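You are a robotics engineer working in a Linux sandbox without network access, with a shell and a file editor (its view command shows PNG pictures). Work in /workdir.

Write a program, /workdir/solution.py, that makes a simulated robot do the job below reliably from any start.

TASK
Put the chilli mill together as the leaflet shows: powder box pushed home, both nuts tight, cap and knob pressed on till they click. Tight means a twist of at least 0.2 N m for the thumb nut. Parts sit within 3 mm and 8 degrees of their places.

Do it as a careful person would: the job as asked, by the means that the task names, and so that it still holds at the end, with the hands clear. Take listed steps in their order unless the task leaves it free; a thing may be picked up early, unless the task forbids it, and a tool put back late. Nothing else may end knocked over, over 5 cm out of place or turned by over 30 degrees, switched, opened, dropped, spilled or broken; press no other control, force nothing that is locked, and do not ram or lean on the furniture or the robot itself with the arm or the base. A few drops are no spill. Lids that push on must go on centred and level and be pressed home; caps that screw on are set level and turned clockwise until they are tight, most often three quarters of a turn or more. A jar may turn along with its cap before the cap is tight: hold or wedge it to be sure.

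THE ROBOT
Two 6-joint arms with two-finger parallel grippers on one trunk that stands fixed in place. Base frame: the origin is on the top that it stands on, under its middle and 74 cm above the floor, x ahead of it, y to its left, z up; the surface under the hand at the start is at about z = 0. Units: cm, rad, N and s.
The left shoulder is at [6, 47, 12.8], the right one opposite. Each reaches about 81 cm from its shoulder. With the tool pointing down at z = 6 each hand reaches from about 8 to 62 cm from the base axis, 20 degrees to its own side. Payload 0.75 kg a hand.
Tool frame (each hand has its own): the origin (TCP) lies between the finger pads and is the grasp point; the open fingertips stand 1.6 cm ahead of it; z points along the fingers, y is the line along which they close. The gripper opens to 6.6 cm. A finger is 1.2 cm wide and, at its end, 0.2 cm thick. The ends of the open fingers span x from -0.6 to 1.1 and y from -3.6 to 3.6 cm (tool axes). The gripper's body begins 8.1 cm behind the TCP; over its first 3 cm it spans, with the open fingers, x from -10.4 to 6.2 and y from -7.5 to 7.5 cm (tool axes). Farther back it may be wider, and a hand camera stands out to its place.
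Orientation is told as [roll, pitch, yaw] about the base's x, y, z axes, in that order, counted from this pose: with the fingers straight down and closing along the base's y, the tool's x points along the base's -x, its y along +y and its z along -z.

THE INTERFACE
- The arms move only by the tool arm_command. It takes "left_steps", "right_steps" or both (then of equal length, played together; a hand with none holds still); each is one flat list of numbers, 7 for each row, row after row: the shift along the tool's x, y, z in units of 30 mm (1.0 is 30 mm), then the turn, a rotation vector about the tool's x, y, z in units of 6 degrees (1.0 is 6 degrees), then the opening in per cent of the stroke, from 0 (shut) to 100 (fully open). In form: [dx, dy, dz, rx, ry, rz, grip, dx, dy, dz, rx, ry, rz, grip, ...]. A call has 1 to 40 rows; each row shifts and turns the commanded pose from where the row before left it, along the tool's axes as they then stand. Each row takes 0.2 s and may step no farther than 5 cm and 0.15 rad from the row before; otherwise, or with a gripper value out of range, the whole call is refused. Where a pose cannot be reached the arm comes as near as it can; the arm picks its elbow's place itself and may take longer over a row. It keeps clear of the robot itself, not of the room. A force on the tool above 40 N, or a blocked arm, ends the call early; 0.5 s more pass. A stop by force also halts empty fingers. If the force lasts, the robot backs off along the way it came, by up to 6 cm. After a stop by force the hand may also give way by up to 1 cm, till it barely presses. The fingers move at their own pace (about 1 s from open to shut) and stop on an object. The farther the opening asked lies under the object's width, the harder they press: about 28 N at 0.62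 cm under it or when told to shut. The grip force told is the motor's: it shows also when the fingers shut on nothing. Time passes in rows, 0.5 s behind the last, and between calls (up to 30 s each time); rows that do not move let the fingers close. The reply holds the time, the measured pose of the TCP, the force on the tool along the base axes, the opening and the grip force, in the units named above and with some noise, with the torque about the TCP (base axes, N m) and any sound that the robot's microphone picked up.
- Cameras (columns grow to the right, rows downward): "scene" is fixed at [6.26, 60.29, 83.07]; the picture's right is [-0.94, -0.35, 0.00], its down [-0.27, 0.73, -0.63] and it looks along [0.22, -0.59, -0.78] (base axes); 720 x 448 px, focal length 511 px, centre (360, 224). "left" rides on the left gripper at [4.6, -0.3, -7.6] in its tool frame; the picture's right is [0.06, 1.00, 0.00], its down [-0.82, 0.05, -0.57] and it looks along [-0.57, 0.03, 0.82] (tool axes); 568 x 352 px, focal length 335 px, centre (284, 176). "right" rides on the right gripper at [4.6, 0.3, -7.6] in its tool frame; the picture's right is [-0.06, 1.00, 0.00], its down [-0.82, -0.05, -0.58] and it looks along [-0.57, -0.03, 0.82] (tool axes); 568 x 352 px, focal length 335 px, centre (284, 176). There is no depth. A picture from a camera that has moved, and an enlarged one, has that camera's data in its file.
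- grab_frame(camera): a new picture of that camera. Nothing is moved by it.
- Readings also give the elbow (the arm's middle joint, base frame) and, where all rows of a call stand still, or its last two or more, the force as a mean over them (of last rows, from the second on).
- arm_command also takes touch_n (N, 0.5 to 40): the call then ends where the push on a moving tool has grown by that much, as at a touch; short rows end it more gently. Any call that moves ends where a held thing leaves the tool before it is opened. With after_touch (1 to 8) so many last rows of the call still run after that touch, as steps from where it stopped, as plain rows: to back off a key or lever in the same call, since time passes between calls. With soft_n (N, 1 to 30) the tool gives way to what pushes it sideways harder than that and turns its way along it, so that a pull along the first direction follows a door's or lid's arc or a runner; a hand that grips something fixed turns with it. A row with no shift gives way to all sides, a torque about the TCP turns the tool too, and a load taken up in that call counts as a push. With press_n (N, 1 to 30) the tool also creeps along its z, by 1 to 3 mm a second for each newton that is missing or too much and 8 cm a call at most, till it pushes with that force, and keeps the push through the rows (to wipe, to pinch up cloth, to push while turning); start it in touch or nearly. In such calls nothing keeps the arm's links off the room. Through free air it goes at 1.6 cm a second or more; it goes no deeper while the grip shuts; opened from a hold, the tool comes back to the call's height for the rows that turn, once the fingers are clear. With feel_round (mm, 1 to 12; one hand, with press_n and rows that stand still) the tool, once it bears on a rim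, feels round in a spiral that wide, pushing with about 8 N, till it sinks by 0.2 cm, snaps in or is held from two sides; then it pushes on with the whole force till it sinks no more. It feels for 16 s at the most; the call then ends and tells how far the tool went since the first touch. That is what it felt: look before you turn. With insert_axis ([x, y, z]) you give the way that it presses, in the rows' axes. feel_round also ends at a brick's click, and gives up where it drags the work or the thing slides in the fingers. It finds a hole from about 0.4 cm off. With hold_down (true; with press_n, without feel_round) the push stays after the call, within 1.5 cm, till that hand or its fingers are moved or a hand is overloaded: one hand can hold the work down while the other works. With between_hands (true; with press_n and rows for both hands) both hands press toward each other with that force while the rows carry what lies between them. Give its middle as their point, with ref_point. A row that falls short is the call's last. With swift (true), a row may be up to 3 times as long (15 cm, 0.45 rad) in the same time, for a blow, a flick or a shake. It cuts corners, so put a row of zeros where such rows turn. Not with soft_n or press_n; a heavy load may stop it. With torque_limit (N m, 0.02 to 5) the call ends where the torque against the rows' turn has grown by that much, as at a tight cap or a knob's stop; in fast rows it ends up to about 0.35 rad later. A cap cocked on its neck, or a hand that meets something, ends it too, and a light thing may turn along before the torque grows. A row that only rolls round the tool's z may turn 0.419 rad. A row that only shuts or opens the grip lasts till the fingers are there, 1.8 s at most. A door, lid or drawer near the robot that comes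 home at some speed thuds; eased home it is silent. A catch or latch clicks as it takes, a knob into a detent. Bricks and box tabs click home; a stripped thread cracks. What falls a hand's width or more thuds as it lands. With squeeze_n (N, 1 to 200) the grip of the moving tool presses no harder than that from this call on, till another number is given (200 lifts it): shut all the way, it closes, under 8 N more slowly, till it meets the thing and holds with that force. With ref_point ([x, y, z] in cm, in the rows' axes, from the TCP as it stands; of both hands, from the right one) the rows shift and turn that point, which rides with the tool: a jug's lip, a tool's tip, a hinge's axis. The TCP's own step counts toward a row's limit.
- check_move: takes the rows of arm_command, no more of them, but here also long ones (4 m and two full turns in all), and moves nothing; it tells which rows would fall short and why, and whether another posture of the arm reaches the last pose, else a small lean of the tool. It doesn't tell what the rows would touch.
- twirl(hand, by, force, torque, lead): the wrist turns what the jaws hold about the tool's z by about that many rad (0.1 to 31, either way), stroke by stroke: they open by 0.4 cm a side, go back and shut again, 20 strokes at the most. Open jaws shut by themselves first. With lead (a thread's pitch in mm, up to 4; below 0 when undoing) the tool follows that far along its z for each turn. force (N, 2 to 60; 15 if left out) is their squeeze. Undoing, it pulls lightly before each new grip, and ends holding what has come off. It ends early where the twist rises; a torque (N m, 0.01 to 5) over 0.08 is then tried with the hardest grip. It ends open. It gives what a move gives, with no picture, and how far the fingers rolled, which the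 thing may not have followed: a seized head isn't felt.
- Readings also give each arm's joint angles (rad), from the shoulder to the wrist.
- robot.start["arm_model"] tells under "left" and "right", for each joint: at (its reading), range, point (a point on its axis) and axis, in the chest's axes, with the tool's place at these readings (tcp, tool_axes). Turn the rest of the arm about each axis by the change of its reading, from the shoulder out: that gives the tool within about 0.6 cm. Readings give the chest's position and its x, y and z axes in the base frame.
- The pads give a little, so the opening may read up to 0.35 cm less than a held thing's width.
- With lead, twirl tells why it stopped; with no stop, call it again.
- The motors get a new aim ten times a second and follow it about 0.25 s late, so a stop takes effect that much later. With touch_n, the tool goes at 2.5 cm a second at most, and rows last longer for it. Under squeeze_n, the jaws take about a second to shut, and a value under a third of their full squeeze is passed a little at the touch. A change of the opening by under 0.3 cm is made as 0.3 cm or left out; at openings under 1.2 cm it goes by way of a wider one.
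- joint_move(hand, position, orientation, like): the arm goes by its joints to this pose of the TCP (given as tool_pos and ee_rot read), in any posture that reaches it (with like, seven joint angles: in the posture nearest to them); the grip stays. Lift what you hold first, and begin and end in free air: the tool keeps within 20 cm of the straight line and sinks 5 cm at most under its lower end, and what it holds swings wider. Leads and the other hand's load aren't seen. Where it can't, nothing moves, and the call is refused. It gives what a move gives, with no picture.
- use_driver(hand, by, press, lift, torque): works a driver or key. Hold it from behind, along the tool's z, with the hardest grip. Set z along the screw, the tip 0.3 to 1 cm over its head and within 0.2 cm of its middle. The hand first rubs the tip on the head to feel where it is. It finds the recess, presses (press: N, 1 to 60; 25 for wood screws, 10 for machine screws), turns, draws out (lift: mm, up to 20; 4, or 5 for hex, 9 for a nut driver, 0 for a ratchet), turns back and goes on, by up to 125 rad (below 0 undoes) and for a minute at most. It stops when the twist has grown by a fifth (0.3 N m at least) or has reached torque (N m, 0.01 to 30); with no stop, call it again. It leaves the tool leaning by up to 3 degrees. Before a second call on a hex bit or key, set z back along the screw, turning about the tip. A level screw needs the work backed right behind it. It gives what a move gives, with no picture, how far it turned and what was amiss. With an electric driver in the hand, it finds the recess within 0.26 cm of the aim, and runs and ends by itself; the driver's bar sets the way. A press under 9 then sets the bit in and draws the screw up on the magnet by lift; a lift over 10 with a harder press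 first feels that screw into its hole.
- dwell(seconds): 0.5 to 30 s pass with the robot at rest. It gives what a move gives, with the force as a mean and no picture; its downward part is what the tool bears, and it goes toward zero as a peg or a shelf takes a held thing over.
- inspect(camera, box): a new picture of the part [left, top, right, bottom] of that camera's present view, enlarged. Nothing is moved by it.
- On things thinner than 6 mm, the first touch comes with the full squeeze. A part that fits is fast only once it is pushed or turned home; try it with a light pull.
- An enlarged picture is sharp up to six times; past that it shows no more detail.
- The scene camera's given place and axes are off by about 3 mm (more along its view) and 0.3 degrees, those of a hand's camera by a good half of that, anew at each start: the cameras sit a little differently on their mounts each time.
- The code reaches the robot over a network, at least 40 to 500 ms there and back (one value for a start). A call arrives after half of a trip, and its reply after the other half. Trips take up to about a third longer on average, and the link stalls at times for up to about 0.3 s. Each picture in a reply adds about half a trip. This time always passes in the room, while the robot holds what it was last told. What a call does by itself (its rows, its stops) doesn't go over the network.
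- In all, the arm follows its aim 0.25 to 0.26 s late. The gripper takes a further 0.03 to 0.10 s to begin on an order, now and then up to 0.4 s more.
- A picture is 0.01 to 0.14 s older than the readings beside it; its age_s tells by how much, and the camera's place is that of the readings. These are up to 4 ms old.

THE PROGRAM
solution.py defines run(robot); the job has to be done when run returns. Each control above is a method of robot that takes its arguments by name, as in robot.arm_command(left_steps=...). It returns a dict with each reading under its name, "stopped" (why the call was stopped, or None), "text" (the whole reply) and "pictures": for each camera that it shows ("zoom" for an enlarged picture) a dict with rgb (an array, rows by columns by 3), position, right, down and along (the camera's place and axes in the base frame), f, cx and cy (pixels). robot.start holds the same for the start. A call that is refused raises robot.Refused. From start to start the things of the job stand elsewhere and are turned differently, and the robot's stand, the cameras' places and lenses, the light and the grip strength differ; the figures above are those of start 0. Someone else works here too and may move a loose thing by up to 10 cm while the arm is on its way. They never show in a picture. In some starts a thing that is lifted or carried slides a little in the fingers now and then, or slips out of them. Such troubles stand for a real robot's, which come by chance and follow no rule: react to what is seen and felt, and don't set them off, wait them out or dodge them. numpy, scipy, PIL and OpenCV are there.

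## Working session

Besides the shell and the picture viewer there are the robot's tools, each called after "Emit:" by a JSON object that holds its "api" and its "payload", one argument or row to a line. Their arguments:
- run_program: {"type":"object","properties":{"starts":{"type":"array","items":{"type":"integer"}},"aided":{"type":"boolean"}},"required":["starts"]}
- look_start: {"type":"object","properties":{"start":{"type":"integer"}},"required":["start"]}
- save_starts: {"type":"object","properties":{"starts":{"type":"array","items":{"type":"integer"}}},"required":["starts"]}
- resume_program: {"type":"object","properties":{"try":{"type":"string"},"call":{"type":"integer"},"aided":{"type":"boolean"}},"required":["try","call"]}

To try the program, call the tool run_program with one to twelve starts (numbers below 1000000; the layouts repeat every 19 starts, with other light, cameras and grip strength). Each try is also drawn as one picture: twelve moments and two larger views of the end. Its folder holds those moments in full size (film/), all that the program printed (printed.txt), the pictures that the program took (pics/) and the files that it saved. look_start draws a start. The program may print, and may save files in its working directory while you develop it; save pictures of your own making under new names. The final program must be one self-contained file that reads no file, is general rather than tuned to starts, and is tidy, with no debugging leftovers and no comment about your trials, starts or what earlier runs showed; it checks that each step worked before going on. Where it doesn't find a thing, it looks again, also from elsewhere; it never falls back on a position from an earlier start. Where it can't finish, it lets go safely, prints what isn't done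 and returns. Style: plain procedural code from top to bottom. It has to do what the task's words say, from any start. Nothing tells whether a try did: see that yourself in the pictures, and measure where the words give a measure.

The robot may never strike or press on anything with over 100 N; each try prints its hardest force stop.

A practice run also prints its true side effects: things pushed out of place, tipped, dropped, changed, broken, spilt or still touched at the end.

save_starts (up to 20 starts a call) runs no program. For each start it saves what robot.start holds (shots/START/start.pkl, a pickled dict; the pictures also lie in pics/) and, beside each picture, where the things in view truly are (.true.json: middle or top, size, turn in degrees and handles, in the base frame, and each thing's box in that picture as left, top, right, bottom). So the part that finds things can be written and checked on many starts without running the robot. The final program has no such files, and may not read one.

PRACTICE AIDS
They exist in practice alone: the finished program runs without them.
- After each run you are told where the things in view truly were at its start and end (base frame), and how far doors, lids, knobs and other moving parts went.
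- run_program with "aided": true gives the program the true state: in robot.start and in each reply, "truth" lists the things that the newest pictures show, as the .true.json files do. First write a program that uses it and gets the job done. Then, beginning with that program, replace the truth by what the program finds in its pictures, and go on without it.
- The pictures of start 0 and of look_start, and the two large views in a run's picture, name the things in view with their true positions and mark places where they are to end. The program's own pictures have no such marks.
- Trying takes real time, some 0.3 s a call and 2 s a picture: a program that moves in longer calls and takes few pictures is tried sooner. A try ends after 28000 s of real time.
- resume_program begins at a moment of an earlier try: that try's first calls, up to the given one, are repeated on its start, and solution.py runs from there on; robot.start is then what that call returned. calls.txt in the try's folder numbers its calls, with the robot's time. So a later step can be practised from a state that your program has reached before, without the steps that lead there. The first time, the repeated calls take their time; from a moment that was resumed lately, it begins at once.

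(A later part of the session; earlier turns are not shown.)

```bash
cd /workdir && cat src/60* src/65*
```

```text
# ---------------------------------------------------------------- finding things

SIDE = {"left": 1, "right": -1}
HIGH = 24.0                                 # at this height the empty fingers clear everything on the table
STANCES = ((0, 7), (0.25, 11), (0.45, 16))  # for a look at the mill: the hand's lean, and how far it stands back

# How each thing is sought: the height of its foot, the yaws to try, and the least rating that counts as found.
SOUGHT = {
    "mill": (0.0, np.arange(18) * np.pi / 18, 1.1),
    "tray": (0.0, np.radians(np.arange(-12, 13, 4)), 1.3),
    "box": (TRAY_FLOOR, np.arange(24) * np.pi / 12, 1.0),
    "spindle": (TRAY_FLOOR + 0.4, np.arange(6) * np.pi / 12, 1.6),
    "ring": (TRAY_FLOOR, [0], 1.0),
    "hopper": (TRAY_FLOOR, [0], 1.0),
    "bar": (1.2, np.arange(18) * np.pi / 18, 1.35),
    "nut": (TRAY_FLOOR, [0], 1.4),
    "spacer": (TRAY_FLOOR, [0], 1.0),
    "crank": (0.9, np.arange(24) * np.pi / 12, 1.1),
    "cap": (TRAY_FLOOR, [0], 0.5),
    "knob": (TRAY_FLOOR, [0], 1.8),
}


def kind_of(name):
    return name.split()[-1]


def on_bench(points):
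    """Where loose things may lie: within reach, and short of the leaflet with its pictures of them."""
    x, y = points[..., 0], np.abs(points[..., 1])
    return (x > 4) & (y < 60) & (x < np.where(y > 24, 60, 50))


def clear_of_mill(points):
    return on_bench(points) & (np.abs(carry(inverse(mill_place()), points)[..., :2]) > (7.5, 6.5)).any(-1)


def park(hand):
    travel(hand, hand_pose((20, SIDE[hand] * 33, 27), 0.0), HIGH, opening=STROKE)


def make_room(hand):
    if np.linalg.norm(tool(hand)[:2, 3] - mill_place()[:2, 3]) < 24:
        park(hand)


def lookout(hand, x, y):
    """Look down on the table round a point, from high up."""
    pose = hand_pose((x - 12, y, 30), 0.0)
    while posture(hand, pose) is None:
        shoulder = state["arms"][hand]["shoulder"]
        away = np.linalg.norm(pose[:2, 3] - shoulder[:2])
        pose = shifted(pose, np.sign(30 - away) * heading(bearing_from(hand, pose[:3, 3])))
        pose = hand_pose(pose[:3, 3], np.arctan2(y - pose[1, 3], x - pose[0, 3]))
    travel(hand, pose, HIGH, opening=STROKE)
    return look(hand)


def learn_white(view):
    """Take the camera's colour cast from the tray that fills most of this view."""
    pixels = np.argwhere(view["covered"][::4, ::4] == 0)[:, ::-1] * 4
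    spots = on_level(view, pixels, TRAY_FLOOR)
    column, row = pixels[(spots[:, 0] < 45) & (np.abs(np.abs(spots[:, 1]) - 28) < 17)].T
    tones = view["tones"][row, column]
    view["white"] = np.median(tones[tones[:, 0] > np.percentile(tones[:, 0], 90) - 0.35], axis=0)
    state["arms"][view["hand"]]["white"] = view["white"]


def sought_as(kind, pose):
    """The shape by which a thing is known in this pose: the upright spindle together with its stand."""
    return "stand" if kind == "spindle" and upright(pose) else kind


def rating(view, kind, found):
    shape, paint, pose = SHAPES[sought_as(kind, found["pose"])], PAINTS[sought_as(kind, found["pose"])], found["pose"]
    return (likeness(view, shape, pose) + found["share"]) * paint_share(view, shape, paint, pose)


def least_rating(kind, pose):
    return SOUGHT[kind][2] if upright(pose) else min(SOUGHT[kind][2], 0.85)


def fit_thing(view, kind, guess, shift, height, tilt=None):
    """Fit a thing that lies on the table, with these doubts of its place, its height and its tilt."""
    tilt = tilt or {"crank": 0.18, "bar": 0.03}.get(kind, 0.012 if upright(guess) else 0.06)
    yaw = 0.001 if len(SOUGHT[kind][1]) == 1 and tilt_of(guess) < 0.5 else 0.1
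    return fit([view], SHAPES[sought_as(kind, guess)], guess, spread((shift, shift, height), (tilt, tilt, yaw)))


def lying(kind, roll):
    """The pose of a part that is rolled about its own x and rests on a tray's floor, round the origin."""
    on_pin = -0.14 if kind == "crank" and roll == np.pi else 0.0
    pose = frame(axes=turn([0, on_pin, 0]) @ turn([roll, 0, 0]))
    points = surface(SHAPES[kind], pose)
    return shifted(pose, np.r_[-(points.min(0) + points.max(0))[:2] / 2, TRAY_FLOOR - points[:, 2].min()])


def spot(view, kind, allowed=clear_of_mill, height=0.3, tilt=None, fallen=False):
    """The pose of the best thing of this kind in the view, or None. It has to stand upright unless it may have fallen."""
    stances = [(frame(SOUGHT[kind][0] * UP), SOUGHT[kind][1])]
    for roll in TUMBLES.get(kind, ()) if fallen else ():
        count = 32 if kind in ("spindle", "crank") else 1 if roll == np.pi else 12
        stances.append((lying(kind, roll), np.arange(count) * 2 * np.pi / count))
    best, pose = 0.0, None
    for stance, yaws in stances:
        for guess in scan(view, SHAPES[sought_as(kind, stance)], PAINTS[sought_as(kind, stance)], stance, yaws, allowed, 4):
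            found = fit_thing(view, kind, guess, 0.4 + height / 2, height, tilt)
            merit = rating(view, kind, found)
            if merit > max(best, least_rating(kind, found["pose"])):
                best, pose = merit, found["pose"]
    return pose


def hand_shape(width, tips=((0.9, 0.8, -0.5, 1.5),)):
    """The hand as blocks, each told by half its width, its thickness and its two ends; the tips ample if not given."""
    steps = (*tips, (1.3, 2.2, -3.0, -0.5), (1.8, 4.0, -8.1, -3.0))
    return [block((-10.4, -7.5, -16), (6.2, 7.5, -8.1), BLACK)] + [
        block((-wide, side * width / 2, back), (wide + 0.2, side * (width / 2 + thick), front), BLACK)
        for wide, thick, back, front in steps for side in (-1, 1)]


def built(but=None):
    """The mill with the parts that are on it, as one shape."""
    return SHAPES["mill"] + [solid for name, seat in state["fitted"].items() if name != but
                             for solid in placed(SHAPES[kind_of(name)], seat)]


def in_the_way(view, but=None):
    """What may hide something in this view: the other hand, and the parts that are held."""
    hand = other(view["hand"])
    tapered = ((0.2, 0.3, 1.1, 1.6), (0.4, 0.5, 0.4, 1.1), (0.65, 0.8, -0.5, 0.4))
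    solids = [(hand_shape(state["arms"][hand]["width"], tapered), tool(hand))]
    for holder, arm in state["arms"].items():
        if arm["held"] and arm["held"]["name"] != but:
            solids.append((SHAPES[kind_of(arm["held"]["name"])], tool(holder) @ arm["held"]["pose"]))
    return solids


def fit_mill(view, slack=0.0):
    """Fit the mill near where it is taken to be; tells too how far off that is, in standard deviations."""
    rows, noise = seeming_motion(view)
    doubt = rows @ state["doubt"] @ rows.T + 2 * noise
    found = fit([view], built(), mill_place(), doubt + spread((slack, slack, 0), (0, 0, slack / 10)), in_the_way)
    miss = twist_between(mill_place(), found["pose"])
    return dict(found, surprise=np.sqrt(miss @ np.linalg.solve(doubt + 2 * found["doubt"], miss)))


def sight_mill(view, learning=True):
    """The mill's pose as this view shows it, or None. It is sought farther off if it isn't where it was."""
    known = mill_place()
    for slack in (0.4, 1.8, None):
        if slack is None:
            pose = spot(view, "mill", on_bench, 1.0, 0.04)
            if pose is None:
                return None
            set_mill_place(pose @ frame(yaw=np.pi * (abs(wrap(yaw_of(pose) - yaw_of(known))) > np.pi / 2)), 1.0, 0.05)
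        found = fit_mill(view, slack or 0.4)
        if found["share"] > (0.5 if found["surprise"] > 3 else 0.42) and found["count"] > 20:
            if found["surprise"] > 3:
                set_mill_place(mill_place(), 0.7 + (slack or 0), 0.1)
            return learn(view, found) if learning or found["surprise"] > 3 else found["pose"]
    set_mill_place(known, 1.0, 0.05)
    return None


def view_mill(hand, yaw, stances):
    """Look at the mill with the camera facing about that way; tells the view and the mill's pose in it."""
    centre = mill_place()[:3, 3]
    inward = -heading(bearing_from(hand, centre))
    for lean, back, nearer in [(lean, back, nearer) for nearer in range(0, 16, 3) for lean, back in stances]:
        pose = hand_pose(centre + (24 - 6 * lean) * UP - back * heading(yaw) + nearer * inward, yaw, lean)
        if posture(hand, pose) is not None and pose[0, 3] > 9:
            travel(hand, pose, HIGH)
            view = look(hand)
            return view, sight_mill(view)
    return None, None


def label_shows(view, mill):
    """Whether the face at the mill's -y bears the light label; None if the view doesn't show that face."""
    across, up = np.meshgrid(np.linspace(-1, 1, 16), np.linspace(0, 1, 4))
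    lightness = []
    for x, z, percentile in ((3.2 * across, 5.6 + up, 70), (4.2 * np.sign(across) + 1.8 * across, 3 + 3 * up, 50)):
        points = carry(mill, np.dstack([x, 0 * x + FACE_Y, z]).reshape(-1, 3))
        pixels = project(view, points)
        seen = in_sight(view, pixels)
        if unit(points.mean(0) - view["camera"][:3, 3]) @ mill[:3, 1] < 0.3 or seen.mean() < 0.35:
            return None
        lightness.append(np.percentile(sample(view["tones"], pixels[None, seen])[0, :, 0], percentile))
    return bool(lightness[0] - lightness[1] > 0.47)


def study_mill(hand):
    """Find the mill, calibrate this hand on it from several sides, and tell its front from its back if they show."""
    for x, y in ((32, 3 * SIDE[hand]), (36, -6 * SIDE[hand]), (22, 0), (32, 12 * SIDE[hand]), (44, 0)):
        if sight_mill(lookout(hand, x, y)) is not None:
            break
    else:
        raise Trouble("the mill was not found")
    toward = bearing_from(hand, mill_place()[:3, 3]) + 0.5 * SIDE[hand]
    square = toward + np.clip(wrap(yaw_of(mill_place()) + np.pi / 2 - toward, np.pi), -1.0, 1.0)
    for yaw, stances in ((square, STANCES[::-1]), (square + (0.9 if square < toward else -0.9), STANCES)):
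        view, mill = view_mill(hand, yaw, stances)
        for half_turn in (0, np.pi) if mill is not None else ():
            label = label_shows(view, mill @ frame(yaw=half_turn))
            if label is not None and "front known" not in state:
                state["mean"][-1] += half_turn + np.pi * (not label)
                state["front known"] = True


def study_tray(hand):
    """Find the hand's tray and keep a view that is centred on it."""
    for x, y in ((33, mill_place()[1, 3] + 29 * SIDE[hand]), (33, 22 * SIDE[hand]), (33, 36 * SIDE[hand])):
        view = lookout(hand, x, y)
        tray = spot(view, "tray", lambda points: SIDE[hand] * points[:, 1] > 8)
        if tray is not None:
            state["things"][hand + " tray"] = tray
            return
    raise Trouble("the %s tray was not found" % hand)


def survey():
    for hand in HANDS:
        hand_view(hand, state["robot"].start["pictures"][hand])
    set_mill_place(frame((32, 0, 0)), 0.1, 0.01)
    for hand in HANDS[::-1]:
        learn_white(lookout(hand, 32, 32 * SIDE[hand]))
    for hand in HANDS:
        study_mill(hand)
        study_tray(hand)
    for hand in HANDS:
        if "front known" not in state:
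            make_room(other(hand))
            study_mill(hand)
    insist("front known" in state, "the mill's front was not told from its back")


def watch(hand, point, yaw, distance, leans=(0.0, 0.2, 0.4, 0.6)):
    """Aim the hand's camera at a point from that far off, facing `yaw`, with the first lean that is within reach."""
    for lean in leans:
        pose = hand_pose(point, yaw, lean) @ frame((0.47 * distance - 4.6, 0, 7.6 - 0.88 * distance))
        if posture(hand, pose) is not None:
            travel(hand, pose, HIGH, opening=STROKE)
            return True
    return False


def middle_of(kind, pose):
    points = surface(SHAPES[kind], pose)
    return (points.min(0) + points.max(0)) / 2


def search_for(hand, kind):
    """Look over the hand's side of the table for a part, first round its tray; tells the view and the part's pose.

    Where something has gone wrong with such a part, a closer look tells whether it has fallen over."""
    (x, y), fallen = state["things"][hand + " tray"][:2, 3], kind in state["upset"]
    for dx, dy in ((1, 0), (8, -9), (8, 9), (-9, -9), (-9, 9), (16, 0), (0, -20), (0, 20), (-16, 0)):
        view = lookout(hand, x + dx, np.clip(y + dy * SIDE[hand], -52, 52))
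        pose = spot(view, kind, fallen=fallen)
        if pose is not None and fallen:
            middle = middle_of(kind, pose)
            lookout(hand, *middle[:2])
            pose = spot(look(hand, middle, 2.5), kind, lambda spots: np.linalg.norm((spots - middle)[:, :2], axis=1) < 3, fallen=True)
        if pose is not None:
            return view, pose
    raise Trouble("the %s was not found" % kind)


# ---------------------------------------------------------------- bringing the mill within reach of both hands

WORK_YAWS = np.radians([170, 175, 180, 185])        # the front faces the left arm and the posts stand abreast of the right one


def room_for_mill(mill):
    """The least gap between the mill's foot and a tray."""
    along = np.linspace(-1, 1, 15)
    outline = np.vstack([np.c_[7.5 * along, 0 * along + 6.5 * side, 0 * along] for side in (-1, 1)])
    return min((np.abs(carry(inverse(state["things"][hand + " tray"]) @ mill, outline)[:, :2]) - (14, 15.5)).max(1).min()
               for hand in HANDS)


def work_stretch(mill):
    """The longest stretch that either arm needs to hold a part over the mill."""
    spots = (("left", (0, 0, 20.0)), ("right", (0, 0, 22.5)), ("right", (POST_X, 0, 19.3)), ("right", (-POST_X, 0, 19.3)))
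    return max(stretch(hand, frame(carry(mill, point), FINGERS_DOWN)) for hand, point in spots)


def workplace():
    return min((frame((x, y, 0), yaw=yaw) for x in np.arange(18, 21.1, 1.0) for y in np.arange(-7, 7, 0.25) for yaw in WORK_YAWS),
               key=lambda mill: work_stretch(mill) + 0.35 * abs(mill[0, 3] - 19) + 5 * max(0, 1.0 - room_for_mill(mill)))


def legs(mill, goal):
    """The mill's way to the goal in short legs. It turns midway between the trays, where it has room."""
    middle = np.mean([state["things"][hand + " tray"][1, 3] for hand in HANDS])
    poses = []
    while len(poses) < 30:
        spin = wrap(yaw_of(goal) - yaw_of(mill))
        shift = (goal[:3, 3] if abs(spin) < 0.35 else np.array([22.0, middle, 0])) - mill[:3, 3]
        if abs(spin) < 0.1 and np.all(np.abs(shift[:2]) < (1.0, 0.6)):
            break
        mill = frame(mill[:3, 3] + np.clip(shift, (-2.5, -1.5, 0), (2.5, 1.5, 0)), yaw=yaw_of(mill) + np.clip(spin, -0.28, 0.28))
        poses.append(mill)
    return poses


def legs_within_reach(hand, grip, poses):
    """How many of the mill's poses the hand can follow in this grip, and the longest stretch among them."""
    last, longest = None, 0.0
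    for count, mill in enumerate(poses):
        joints = posture(hand, mill @ grip)
        if joints is None or abs(joints[5]) > 2.6 or last is not None and abs(joints[5] - last[5]) > 1:
            return count, -longest
        last, longest = joints, max(longest, stretch(hand, mill @ grip))
    return len(poses), -longest


def take_mill(goal):
    """Pinch the top plate between its outer edge and its hole, with the hand that can take it farthest."""
    way = [mill_place()] + legs(mill_place(), goal)
    grips = [(hand, hand_pose((0, side * 3.95, 8.7), yaw) @ frame((-0.2, 0, 0)))
             for hand in HANDS for side in (-1, 1) for yaw in (0, np.pi)]
    hand, grip = max(grips, key=lambda choice: legs_within_reach(*choice, way))
    if legs_within_reach(hand, grip, way)[0] < 2:
        raise Trouble("the mill is out of reach")
    make_room(other(hand))
    state["watcher"] = None
    travel(hand, within_reach(hand, shifted(mill_place() @ grip, 10 * UP)), HIGH - 3, opening=STROKE)
    mill = sight_mill(look(hand))
    if mill is None or np.linalg.norm(mill[:2, 3] - way[0][:2, 3]) > 1.5:
        return None
    slide(hand, shifted(mill @ grip, 3.5 * UP), opening=5.2)
    mill = sight_mill(look(hand))
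    if mill is None:
        return None
    creep(hand, shifted(mill @ grip, 1.6 * UP), gaps=(0.8, 0.0), within=0.1)
    slide(hand, mill @ grip, step=0.5, allow=0, touch_n=8)
    if 3.2 < set_fingers(hand, 0, squeeze_n=200) < 5.0:
        return hand
    let_go(hand, 5.2, 10 * UP)
    return None


def drag_mill(hand, goal):
    """Lead the pinched mill leg by leg, looking after each, for as long as the hand can follow."""
    height = tool(hand)[2, 3]
    for _ in range(24):
        mill, start = mill_place(), tool(hand)
        way = legs(mill, goal)
        grip = inverse(mill) @ start
        if not way or legs_within_reach(hand, grip, [mill, way[0]])[0] < 2:
            return
        reply = follow(hand, line(start, shifted(way[0] @ grip, 0.3 * (height - start[2, 3]) * UP), 1.0), rest=1)
        set_mill_place(tool(hand) @ inverse(grip), 0.7, 0.07)
        mill = sight_mill(look(hand), learning=False)
        if mill is None:
            return
        set_mill_place(mill, 0.7, 0.07)
        if reply["stopped"] or state["arms"][hand]["width"] < 3.0:
            return


def place_mill():
    goal = workplace()
    for _ in range(7):
        miss = twist_between(mill_place(), goal)
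        near = abs(miss[0]) < 1.6 and abs(miss[1]) < 1.2 and abs(miss[5]) < 0.14
        if near and work_stretch(mill_place()) < REACH - 0.5 or not legs(mill_place(), goal):
            return
        hand = take_mill(goal)
        if hand:
            drag_mill(hand, goal)
            let_go(hand, 5.2, 10 * UP)
            set_mill_place(mill_place(), 0.7, 0.07)
        if not hand or sight_mill(look(hand)) is None:
            hand = min(HANDS, key=lambda hand: np.linalg.norm(tool(hand)[:2, 3] - mill_place()[:2, 3]))
            study_mill(hand)
    raise Trouble("the mill could not be brought within reach of both hands")
```

```bash
cd /workdir && cat src/70* src/75*
```

```text
# ---------------------------------------------------------------- taking parts

ALL_ROUND = np.arange(16) * np.pi / 8
ACROSS = (0.0, np.pi)                       # facing along the posts, square to the view of the hand that watches
BESIDE_POSTS = (-2.3, -1.57, -0.85, 0.85, 1.57, 2.3)      # the facings at which a leaning hand clears them
PAD = frame((-0.2, 0, 0))                   # the pads' middle lies a little to the side of the TCP


def upright_grips(height, yaws=ALL_ROUND):
    return [hand_pose((0, 0, height), yaw) @ PAD for yaw in yaws]


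# For each part: the hand that fits it, the tool's possible poses on it, its width there, the ways that the tool
# may face at the mill, and the height over its seat at which it is brought in.
PARTS = {
    "box": {"hand": "left", "grips": [hand_pose((-1.9 * np.cos(yaw), -3.7, 3.0), yaw) for yaw in ACROSS], "width": 1.0},
    "spindle": {"hand": "left", "grips": upright_grips(9.6, ALL_ROUND[::4]), "width": 0.9, "facings": ACROSS, "over": 4.2},
    "ring": {"hand": "left", "grips": [hand_pose((0, 0, 2.6), yaw, 0.7) @ frame((-0.1, 0, -0.1)) for yaw in ALL_ROUND],
             "width": 4.2, "facings": (np.pi / 2,), "over": 13.3},
    "hopper": {"hand": "left", "width": 0.25, "facings": (0.0,), "over": 12.3,
               "grips": [frame(yaw=yaw) @ frame((0, -4.15, 4.8), turn([0.27, 0, 0]) @ FINGERS_DOWN) @ PAD for yaw in ALL_ROUND]},
    "bar": {"hand": "right", "grips": upright_grips(1.1, ACROSS), "width": 2.4, "facings": ACROSS, "over": 6.7},
    "nut": {"hand": "right", "grips": [hand_pose((0, 0, 1.9), yaw) for yaw in ALL_ROUND], "width": 2.6,
            "facings": ACROSS, "over": 2.8},
    "spacer": {"hand": "right", "grips": upright_grips(1.9), "width": 1.9, "facings": ACROSS, "over": 6.0},
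    "crank": {"hand": "right", "grips": upright_grips(2.2, ACROSS), "width": 2.0, "facings": ACROSS, "over": 4.0},
    "cap": {"hand": "right", "grips": upright_grips(2.05), "width": 1.8, "facings": ACROSS, "over": 2.5},
    "knob": {"hand": "right", "grips": upright_grips(3.2), "width": 2.65, "facings": ACROSS, "over": 4.0},
}


def along(pose, distance):
    return pose @ frame((0, 0, distance))


def held_pose(hand):
    return tool(hand) @ state["arms"][hand]["held"]["pose"]


def tool_for(hand, pose):
    """Where the tool has to be for the held part to have this pose."""
    return pose @ inverse(state["arms"][hand]["held"]["pose"])


def strain(hand, poses):
    """How awkward it is for the arm to take up these poses."""
    cost = 0.0
    for pose in poses:
        joints = posture(hand, pose)
        if joints is None:
            return np.inf
        cost += max(0, stretch(hand, pose) - 54) ** 2 / 10 + 0.3 * joints[3] ** 2 + 0.1 * joints[5] ** 2
    return cost


def neighbours(hand, name, view, pose):
    """Points on what stands round a part: the mill, the tray's rim, the empty stand and the other loose parts in the view."""
    points = [surface(built(), mill_place()), surface(SHAPES["tray"], state["things"][hand + " tray"])]
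    points[1][:, 2] = np.where(points[1][:, 2] > points[1][:, 2].mean(), TRAY_RIM, 0.0)
    if name == "spindle" and upright(pose):
        state["things"]["stand"] = pose
    elif "stand" in state["things"]:
        points.append(surface(SHAPES["stand"][:1], state["things"]["stand"]))
    loose = {kind_of(part) for part in SEATS if part not in state["fitted"] and part != name
             and PARTS[kind_of(part)]["hand"] == hand}
    for kind in sorted(loose):
        near = spot(view, kind, lambda spots: np.abs(np.linalg.norm((spots - pose[:3, 3])[:, :2], axis=1) - 9) < 7)
        if near is not None:
            points.append(surface(SHAPES[sought_as(kind, near)], near))
    return np.vstack(points)


def crowding(pose, opening, points):
    """How badly the hand at this pose comes too near the points."""
    points = carry(inverse(pose), points)
    gap = min(np.maximum(solid["corners"].min(0) - points, points - solid["corners"].max(0)).max(1).min()
              for solid in hand_shape(opening))
    return 10 * max(0, 1.0 - gap) ** 2


def seat_of(name):
    """A part's place in the mill's frame. The knob's follows the crank, which droops a little."""
    if name == "knob" and "crank" in state["fitted"]:
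        return frame(carry(state["fitted"]["crank"], (PIN_X, 0, 2.7)) - 2.0 * UP)
    return SEATS[name]


def seats_for(name, grip, facings):
    """The turns of the part's seat at which the tool, in this grip, faces one of these ways."""
    return [frame(seat_of(name)[:3, 3], yaw=yaw - facing(grip)) for yaw in facings] if facings else [seat_of(name)]


def awkwardness(hand, pose, width, points, failed):
    """The cost of gripping at this pose of the tool: for the arm, for what stands near, and if the like has failed."""
    return (strain(hand, [pose, shifted(pose, 3 * UP)]) + crowding(pose, width + 1.6, points)
            + crowding(along(pose, -3.5), STROKE, points)
            + sum(4.0 for tried in failed if np.linalg.norm(twist_between(tried, pose)[3:]) < 0.6))


def best_grip(hand, name, pose, points, failed):
    """The grip and the turn of the seat that suit the arm best, both where the part lies and at the mill, and their cost."""
    part, choices = PARTS[kind_of(name)], []
    for grip in grips_for(kind_of(name), pose):
        here = awkwardness(hand, pose @ grip, part["width"], points, failed)
        for seat in seats_for(name, grip, part.get("facings") if upright(pose) else BESIDE_POSTS):
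            there = mill_place() @ seat @ grip
            choices.append((here + strain(hand, [there, shifted(there, part.get("over", 2) * UP)]), grip, seat, here))
    cost, grip, seat, here = min(choices, key=lambda choice: choice[0])
    return grip, seat, here if cost < np.inf else cost


def seen_at(view, kind, guess, shift, height, tilt=None):
    """The part's pose if the view shows it near the guess, else None."""
    found = fit_thing(view, kind, guess, shift, height, tilt)
    return found["pose"] if rating(view, kind, found) > 0.8 * least_rating(kind, guess) else None


def holds(hand, width):
    return -0.4 < state["arms"][hand]["width"] - width < 0.25


def grasp(hand, name, pose, grip, width):
    """Close in on a part by sight and shut the fingers on it where it is that wide; tells whether it is in the hand."""
    kind, opening = kind_of(name), width + 1.6
    travel(hand, within_reach(hand, along(pose @ grip, -7)), HIGH - 4, opening=STROKE)
    pose = seen_at(look(hand), kind, pose, 0.6, 0.3)
    if pose is None:
        return None
    slide(hand, within_reach(hand, along(pose @ grip, -3.5)))
    pose = seen_at(look(hand), kind, pose, 0.25, 0.25)
    if pose is None:
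        return None
    set_fingers(hand, opening)
    short = creep(hand, pose @ grip, way=(pose @ grip)[:3, 2], gaps=(2.2, 1.3, 0.6, 0.25, 0.0), beyond=0.2)
    if short < (0.9 if kind == "bar" else 0.4):     # the fingertips reach under the bar only while it lies on its blocks
        set_fingers(hand, 0, squeeze_n=200)
    if holds(hand, width):
        grip = along(grip, -short) if short > 0.3 else grip
        state["arms"][hand]["held"] = {"name": name, "pose": inverse(grip), "width": width, "from": pose}
        slide(hand, within_reach(hand, shifted(tool(hand), 3.5 * UP)), step=0.9)
        if holds(hand, width):
            return True
    let_go(hand, opening, -5 * tool(hand)[:3, 2])
    return False


def glint_on_hub(view, pose):
    """How much lighter than the rest the lightest part of the crank's hub is: much, where the pin is taken for it."""
    x, y = np.meshgrid(*[np.linspace(-0.7, 0.7, 12)] * 2)
    lightness = sample(view["tones"], project(view, carry(pose, np.dstack([x, y, 0 * x + 1.55]))))[..., 0]
    return np.percentile(lightness, 92) - np.percentile(lightness, 40)


def study_crank(hand, rough):
    """The crank's pose by a closer look, or None: it may lie aslant, and from afar its two ends look alike."""
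    centre = np.array([PIN_X / 2, 0, 0.7])
    middle = carry(rough, centre)
    lookout(hand, *middle[:2])
    view, best, pose = look(hand, middle, 3.0), 1.0, None
    for half_turn in (0, np.pi):
        for cant in (0.0, -0.4, 0.4):
            guess = frame(middle, yaw=yaw_of(rough) + half_turn) @ frame(axes=turn([cant, 0, 0])) @ frame(-centre)
            found = fit_thing(view, "crank", guess, 0.6, 0.7)
            merit = rating(view, "crank", found) - glint_on_hub(view, found["pose"])
            if merit > best:
                best, pose = merit, found["pose"]
    return pose


def settled(kind, roll):
    """The roll nearest to this one at which the part rests."""
    return min([0.0, *TUMBLES.get(kind, ())], key=lambda rest: abs(wrap(rest - roll)))


def roll_of(kind, pose):
    return settled(kind, np.arctan2(pose[2, 1], pose[2, 2]))


def moves_for(kind, pose):
    """The ways to lay a part better: a grip, the part's width in it, the roll at which it is let go, and a cost.

    A fallen part is set up by a hand that leans one way to take it and the other way to let it go, or is only shifted."""
    if upright(pose):
        return [(frame((PIN_X, 0, 0)) @ grip, 0.7, 0.0, 3 * abs(grip[1, 1])) for grip in upright_grips(3.05, ALL_ROUND[::2])]
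    roll = roll_of(kind, pose)
    pinches, wide, long = TUMBLES[kind][roll]
    side, level, tips, moves = np.sign(roll), frame(axes=turn([-roll, 0, 0])), PAD @ frame((0, 0, -1.0)), []
    righted = roll - side * min(abs(roll) - 0.05, 1.42 if wide else 0.9)
    if wide:
        for lean, let_go_at, cost in ((0.8, righted, 0), (-0.58, righted, 0), (0.3, roll, 3), (-0.3, roll, 3), (0, roll, 4)):
            leaning = level @ hand_pose((0, 0, 0), np.pi / 2 * (side if lean >= 0 else -side), lean) @ tips
            moves += [(pinch @ leaning, wide, let_go_at, cost) for pinch in pinches]
    if long:
        pinch = frame((0, SHAPES[kind][0]["profile"][-1, 0], long / 2)) if wide else pinches[0]      # over the bore
        moves += [(pinch @ level @ hand_pose((0, 0, 0), yaw) @ tips, long, roll if wide else righted, 3.5) for yaw in ACROSS]
    return moves


def grips_for(kind, pose):
    """The grips that take a part on from this pose: to its seat if it stands, else to stand."""
    if upright(pose):
        return PARTS[kind]["grips"]
    return [grip for grip, _, let_go_at, _ in moves_for(kind, pose) if let_go_at != roll_of(kind, pose)]


def bare_places(hand, view, size):
    """Places on the tray where the view shows nothing round a thing of this size, or least; each with the share not bare."""
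    bare = cv2.blur(painted(view, PAINTS["tray"]).astype(np.float32), (5, 5)) > 0.8
    x, y = np.meshgrid(*[np.linspace(-half, half, int(3 * half)) for half in size[:2] / 2 + 1.8])
    ground, tray, places = np.dstack([x, y, 0 * x + TRAY_FLOOR]).reshape(-1, 3), state["things"][hand + " tray"], []
    for x, y in np.mgrid[-10:11:2, -12:13:2].reshape(2, -1).T:
        for yaw in ALL_ROUND[::2]:
            if np.all(np.abs(carry(frame((x, y, 0), yaw=yaw), ground)[:, :2]) < (13, 14.5)):
                place = frame((*carry(tray, (x, y, 0))[:2], 0), yaw=yaw_of(tray) + yaw)
                pixels = project(view, carry(place, ground))
                column, row = pixels[in_sight(view, pixels)].astype(int).T
                places.append((1 - bare[row, column].sum() / len(ground), place))
    mixed = [places[index] for index in np.random.default_rng(0).permutation(len(places))]
    return sorted(mixed, key=lambda place: place[0])[:100]


def lay_better(hand, name, view, pose, points, failed):
    """Move a part that lies badly to a bare place: a fallen one so that it stands, the crank so that its hub is free."""
    kind = kind_of(name)
    grip, width, roll, _ = min(moves_for(kind, pose), key=lambda move: awkwardness(hand, pose @ move[0], move[1], points, failed) + move[3])
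    if posture(hand, pose @ grip) is None:
        raise Trouble("the %s lies out of reach" % name)
    lowered, rest = lying(kind, roll), lying(kind, settled(kind, roll))
    next_grips = grips_for(kind, rest)

    def cost(share, place):
        away = twist_between(pose @ grip, place @ lowered @ grip)
        return (60 * share + awkwardness(hand, place @ lowered @ grip, width, points, ())
                + min(awkwardness(hand, place @ rest @ then, width, points, ()) for then in next_grips[::len(next_grips) // 5 + 1])
                + 0.3 * np.linalg.norm(away[3:]) + 0.03 * np.linalg.norm(away[:3]))

    size = np.ptp(surface(SHAPES[kind], rest), axis=0)
    place = min(bare_places(hand, view, size), key=lambda choice: cost(*choice))[1]
    outcome = grasp(hand, name, pose, grip, width)
    if outcome:
        goal = tool_for(hand, place @ lowered)
        travel(hand, shifted(goal, 1.8 * UP), 9.0 if upright(pose) else HIGH - 4, step=2.2)
        creep(hand, goal, foot(hand), gaps=(1.0, 0.5, 0.0), within=0.5)
        let_go(hand, width + 1.6, -5 * tool(hand)[:3, 2])
    failed[:] = [] if outcome else failed + [pose @ grip] * (outcome is False)
    return outcome


def take(hand, name):
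    """Find a part, lay it better if need be, and pick it up; tells its seat, turned to suit the grip."""
    kind, failed, laid = kind_of(name), [], 0
    for _ in range(12):
        view, pose = search_for(hand, kind)
        points = neighbours(hand, name, view, pose)
        pose = study_crank(hand, pose) if kind == "crank" and upright(pose) else pose
        if pose is None:
            state["upset"].add(kind)
            continue
        grip, seat, cost = best_grip(hand, name, pose, points, failed)
        if upright(pose):
            badly = kind == "crank" and (cost > 1.5 + 3 * laid or tilt_of(pose) > 0.2)
        else:
            badly = kind != "spindle" or cost > 3 + 3 * laid
        if badly:
            outcome = lay_better(hand, name, view, pose, points, failed)
            laid += 1
        else:
            insist(cost < np.inf, "the %s lies out of reach" % name)
            outcome = grasp(hand, name, pose, grip, PARTS[kind]["width"])
            if outcome:
                return seat
            failed += [pose @ grip] * (outcome is False)
        if not outcome:
            state["upset"].add(kind)
    raise Trouble("the %s could not be picked up" % name)


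# ---------------------------------------------------------------- bringing a held part to its seat

def watch_mill(hand, point):
    """Set this hand's camera on a point of the mill, from its own side, while the other hand works there."""
    make_room(other(hand))
    yaw = yaw_of(mill_place()) + SIDE[hand] * np.pi / 2
    leans = (0.3, 0.4, 0.5) if point[2] < 8 else (0.6, 0.5, 0.7, 0.4)
    if not any(watch(hand, carry(mill_place(), point), yaw + swing, 31, leans) for swing in (0, 0.3, -0.3)):
        raise Trouble("the %s hand cannot watch the mill" % hand)
    set_mill_place(mill_place(), 0.5, 0.03)
    if sight_mill(look(hand)) is None:
        raise Trouble("the mill is not to be seen")
    state["watcher"] = (hand, point)


def anchor(view):
    """Set the view's camera so that it shows the mill just where that is taken to be, if it shows enough of it."""
    found = fit_mill(view)
    if found["share"] < 0.4 or found["count"] < 25:
        return False
    view["camera"] = mill_place() @ inverse(found["pose"]) @ view["camera"]
    return True


def both_views(hand):
    """An enlarged view from the other hand, which watches, and this hand's own: those that show the mill."""
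    watched = look(other(hand), carry(mill_place(), state["watcher"][1]), 1.8)
    sight_mill(watched, learning=False)
    return [view for view in (watched, look(hand)) if anchor(view)]


def measure(views, name, guess, doubt):
    return fit(views, SHAPES[kind_of(name)], guess, doubt, lambda view: in_the_way(view, name) + [(built(name), mill_place())])


def grip_doubt(hand, slip):
    """The doubt of the held part's pose: a little all round, and `slip` in the plane of the finger pads.

    The box's droop is left out: it shows badly from behind, and the mill's ledge takes it up."""
    rocking = 0 if state["arms"][hand]["held"]["name"] == "box" else slip / 8
    motion = lever(held_pose(hand)[:3, 3] - tool(hand)[:3, 3]) @ np.kron(np.eye(2), tool(hand)[:3, :3])
    return spread(0.12, 0.006) + motion @ spread((slip, 0, slip), (rocking, slip / 4, slip / 12)) @ motion.T


def gauge(hand):
    """Measure how the held part lies toward the mill; tells whether it was seen in the hand."""
    held, views = state["arms"][hand]["held"], both_views(hand)
    firm, slipped = (measure(views, held["name"], held_pose(hand), grip_doubt(hand, slip)) for slip in (0.04, 0.4))
    found = slipped if slipped["share"] > firm["share"] + 0.06 else firm
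    seen = holds(hand, held["width"]) and found["count"] > 11 and found["share"] > (0.27 if found["count"] > 40 else 0.38)
    if seen:
        held["pose"] = inverse(tool(hand)) @ found["pose"]
    return seen


def above(hand, seat, height):
    """The tool's pose that holds the part that high over its seat."""
    return tool_for(hand, shifted(mill_place() @ seat, height * UP))


def height_over(hand, seat):
    return held_pose(hand)[2, 3] - seat[2, 3]


def bring(hand, name, seat):
    """Carry the held part in from the hand's own side, to hang over its seat."""
    hover = within_reach(hand, above(hand, seat, PARTS[kind_of(name)]["over"] + SAG))
    travel(hand, shifted(hover, -8 * SIDE[hand] * mill_place()[:3, 1]), hover[2, 3])
    slide(hand, hover, step=2.0)
    view = look(hand)
    found = fit_mill(view)
    if found["share"] > 0.55 and found["count"] > 25:
        learn(view, found)


def foot(hand):
    return state["arms"][hand]["held"]["pose"][:3, 3]


def sink(hand, seat, height, step, within, give):
    """Creep down till the held part is that high over its seat, keeping its foot over the seat."""
    count = max(1, int(np.ceil((height_over(hand, seat) - height) / step)))
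    creep(hand, above(hand, seat, height), foot(hand), gaps=step * np.arange(count)[::-1], within=within, give=give)


def enter(hand, seat, mouth, wide, swing):
    """Lower the held part into a fit that begins `mouth` over its seat.

    On the rim it is rubbed round lightly, in circles of up to `wide`, and turned to and fro by up to `swing`."""
    sink(hand, seat, mouth + 0.15, 0.35, 0.1 if wide >= 0.25 else 0.3, 0.04)
    nudge(hand, [above(hand, seat, mouth - depth) for depth in (0.1, 0.4)], foot(hand), give=0.03, rest=1)
    for share in (0.0, 0.3, 0.55, 0.8, 1.0):
        height = height_over(hand, seat)
        if height < mouth - 0.22:
            return True
        ring = [shifted(seat, share * wide * heading(angle)) @ frame(yaw=share * swing * np.sin(angle))
                for angle in np.linspace(0, 2 * np.pi, 14 if share else 0)]
        poses = [above(hand, place, height - (0.1 if share else 0.25)) for place in ring + [seat]]
        nudge(hand, poses, foot(hand), RUBBING if share else FINE, 0.06, rest=1)
    return height_over(hand, seat) < mouth - 0.22


def lower(hand, seat, height):
    """Go straight down from where the fit has taken the part, till it is that high over its seat."""
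    goal = shifted(tool(hand), (height - height_over(hand, seat)) * UP)
    nudge(hand, line(tool(hand), goal, 0.4), foot(hand))
    nudge(hand, [goal], foot(hand), give=0.03, rest=1)


def place_of(hand, name, seat):
    """The pose in the mill's frame of a part that lies at or near its seat, or None if it isn't seen there."""
    views = both_views(hand)
    close, askew = (measure(views, name, mill_place() @ seat, doubt)
                    for doubt in (spread(0.2, 0.025), spread((0.25, 0.25, 0.6), (0.13, 0.13, 0.1))))
    found = askew if askew["share"] > close["share"] + 0.1 else close
    return inverse(mill_place()) @ found["pose"] if found["share"] > 0.38 else None


def seated(hand, name, seat, proud=0.0):
    """Look, twice if need be, whether the part lies at its seat or up to `proud` over it; if so, note where it is."""
    seat = shifted(seat, proud / 2 * UP)
    for _ in range(2):
        pose = place_of(hand, name, seat)
        if pose is not None:
            miss = pose[:3, 3] - seat[:3, 3]
            if np.linalg.norm(miss[:2]) < 0.27 and abs(miss[2]) < 0.35 + proud / 2 and tilt_of(pose) < 0.1:
                state["fitted"][name] = pose
                return True
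    return False
```

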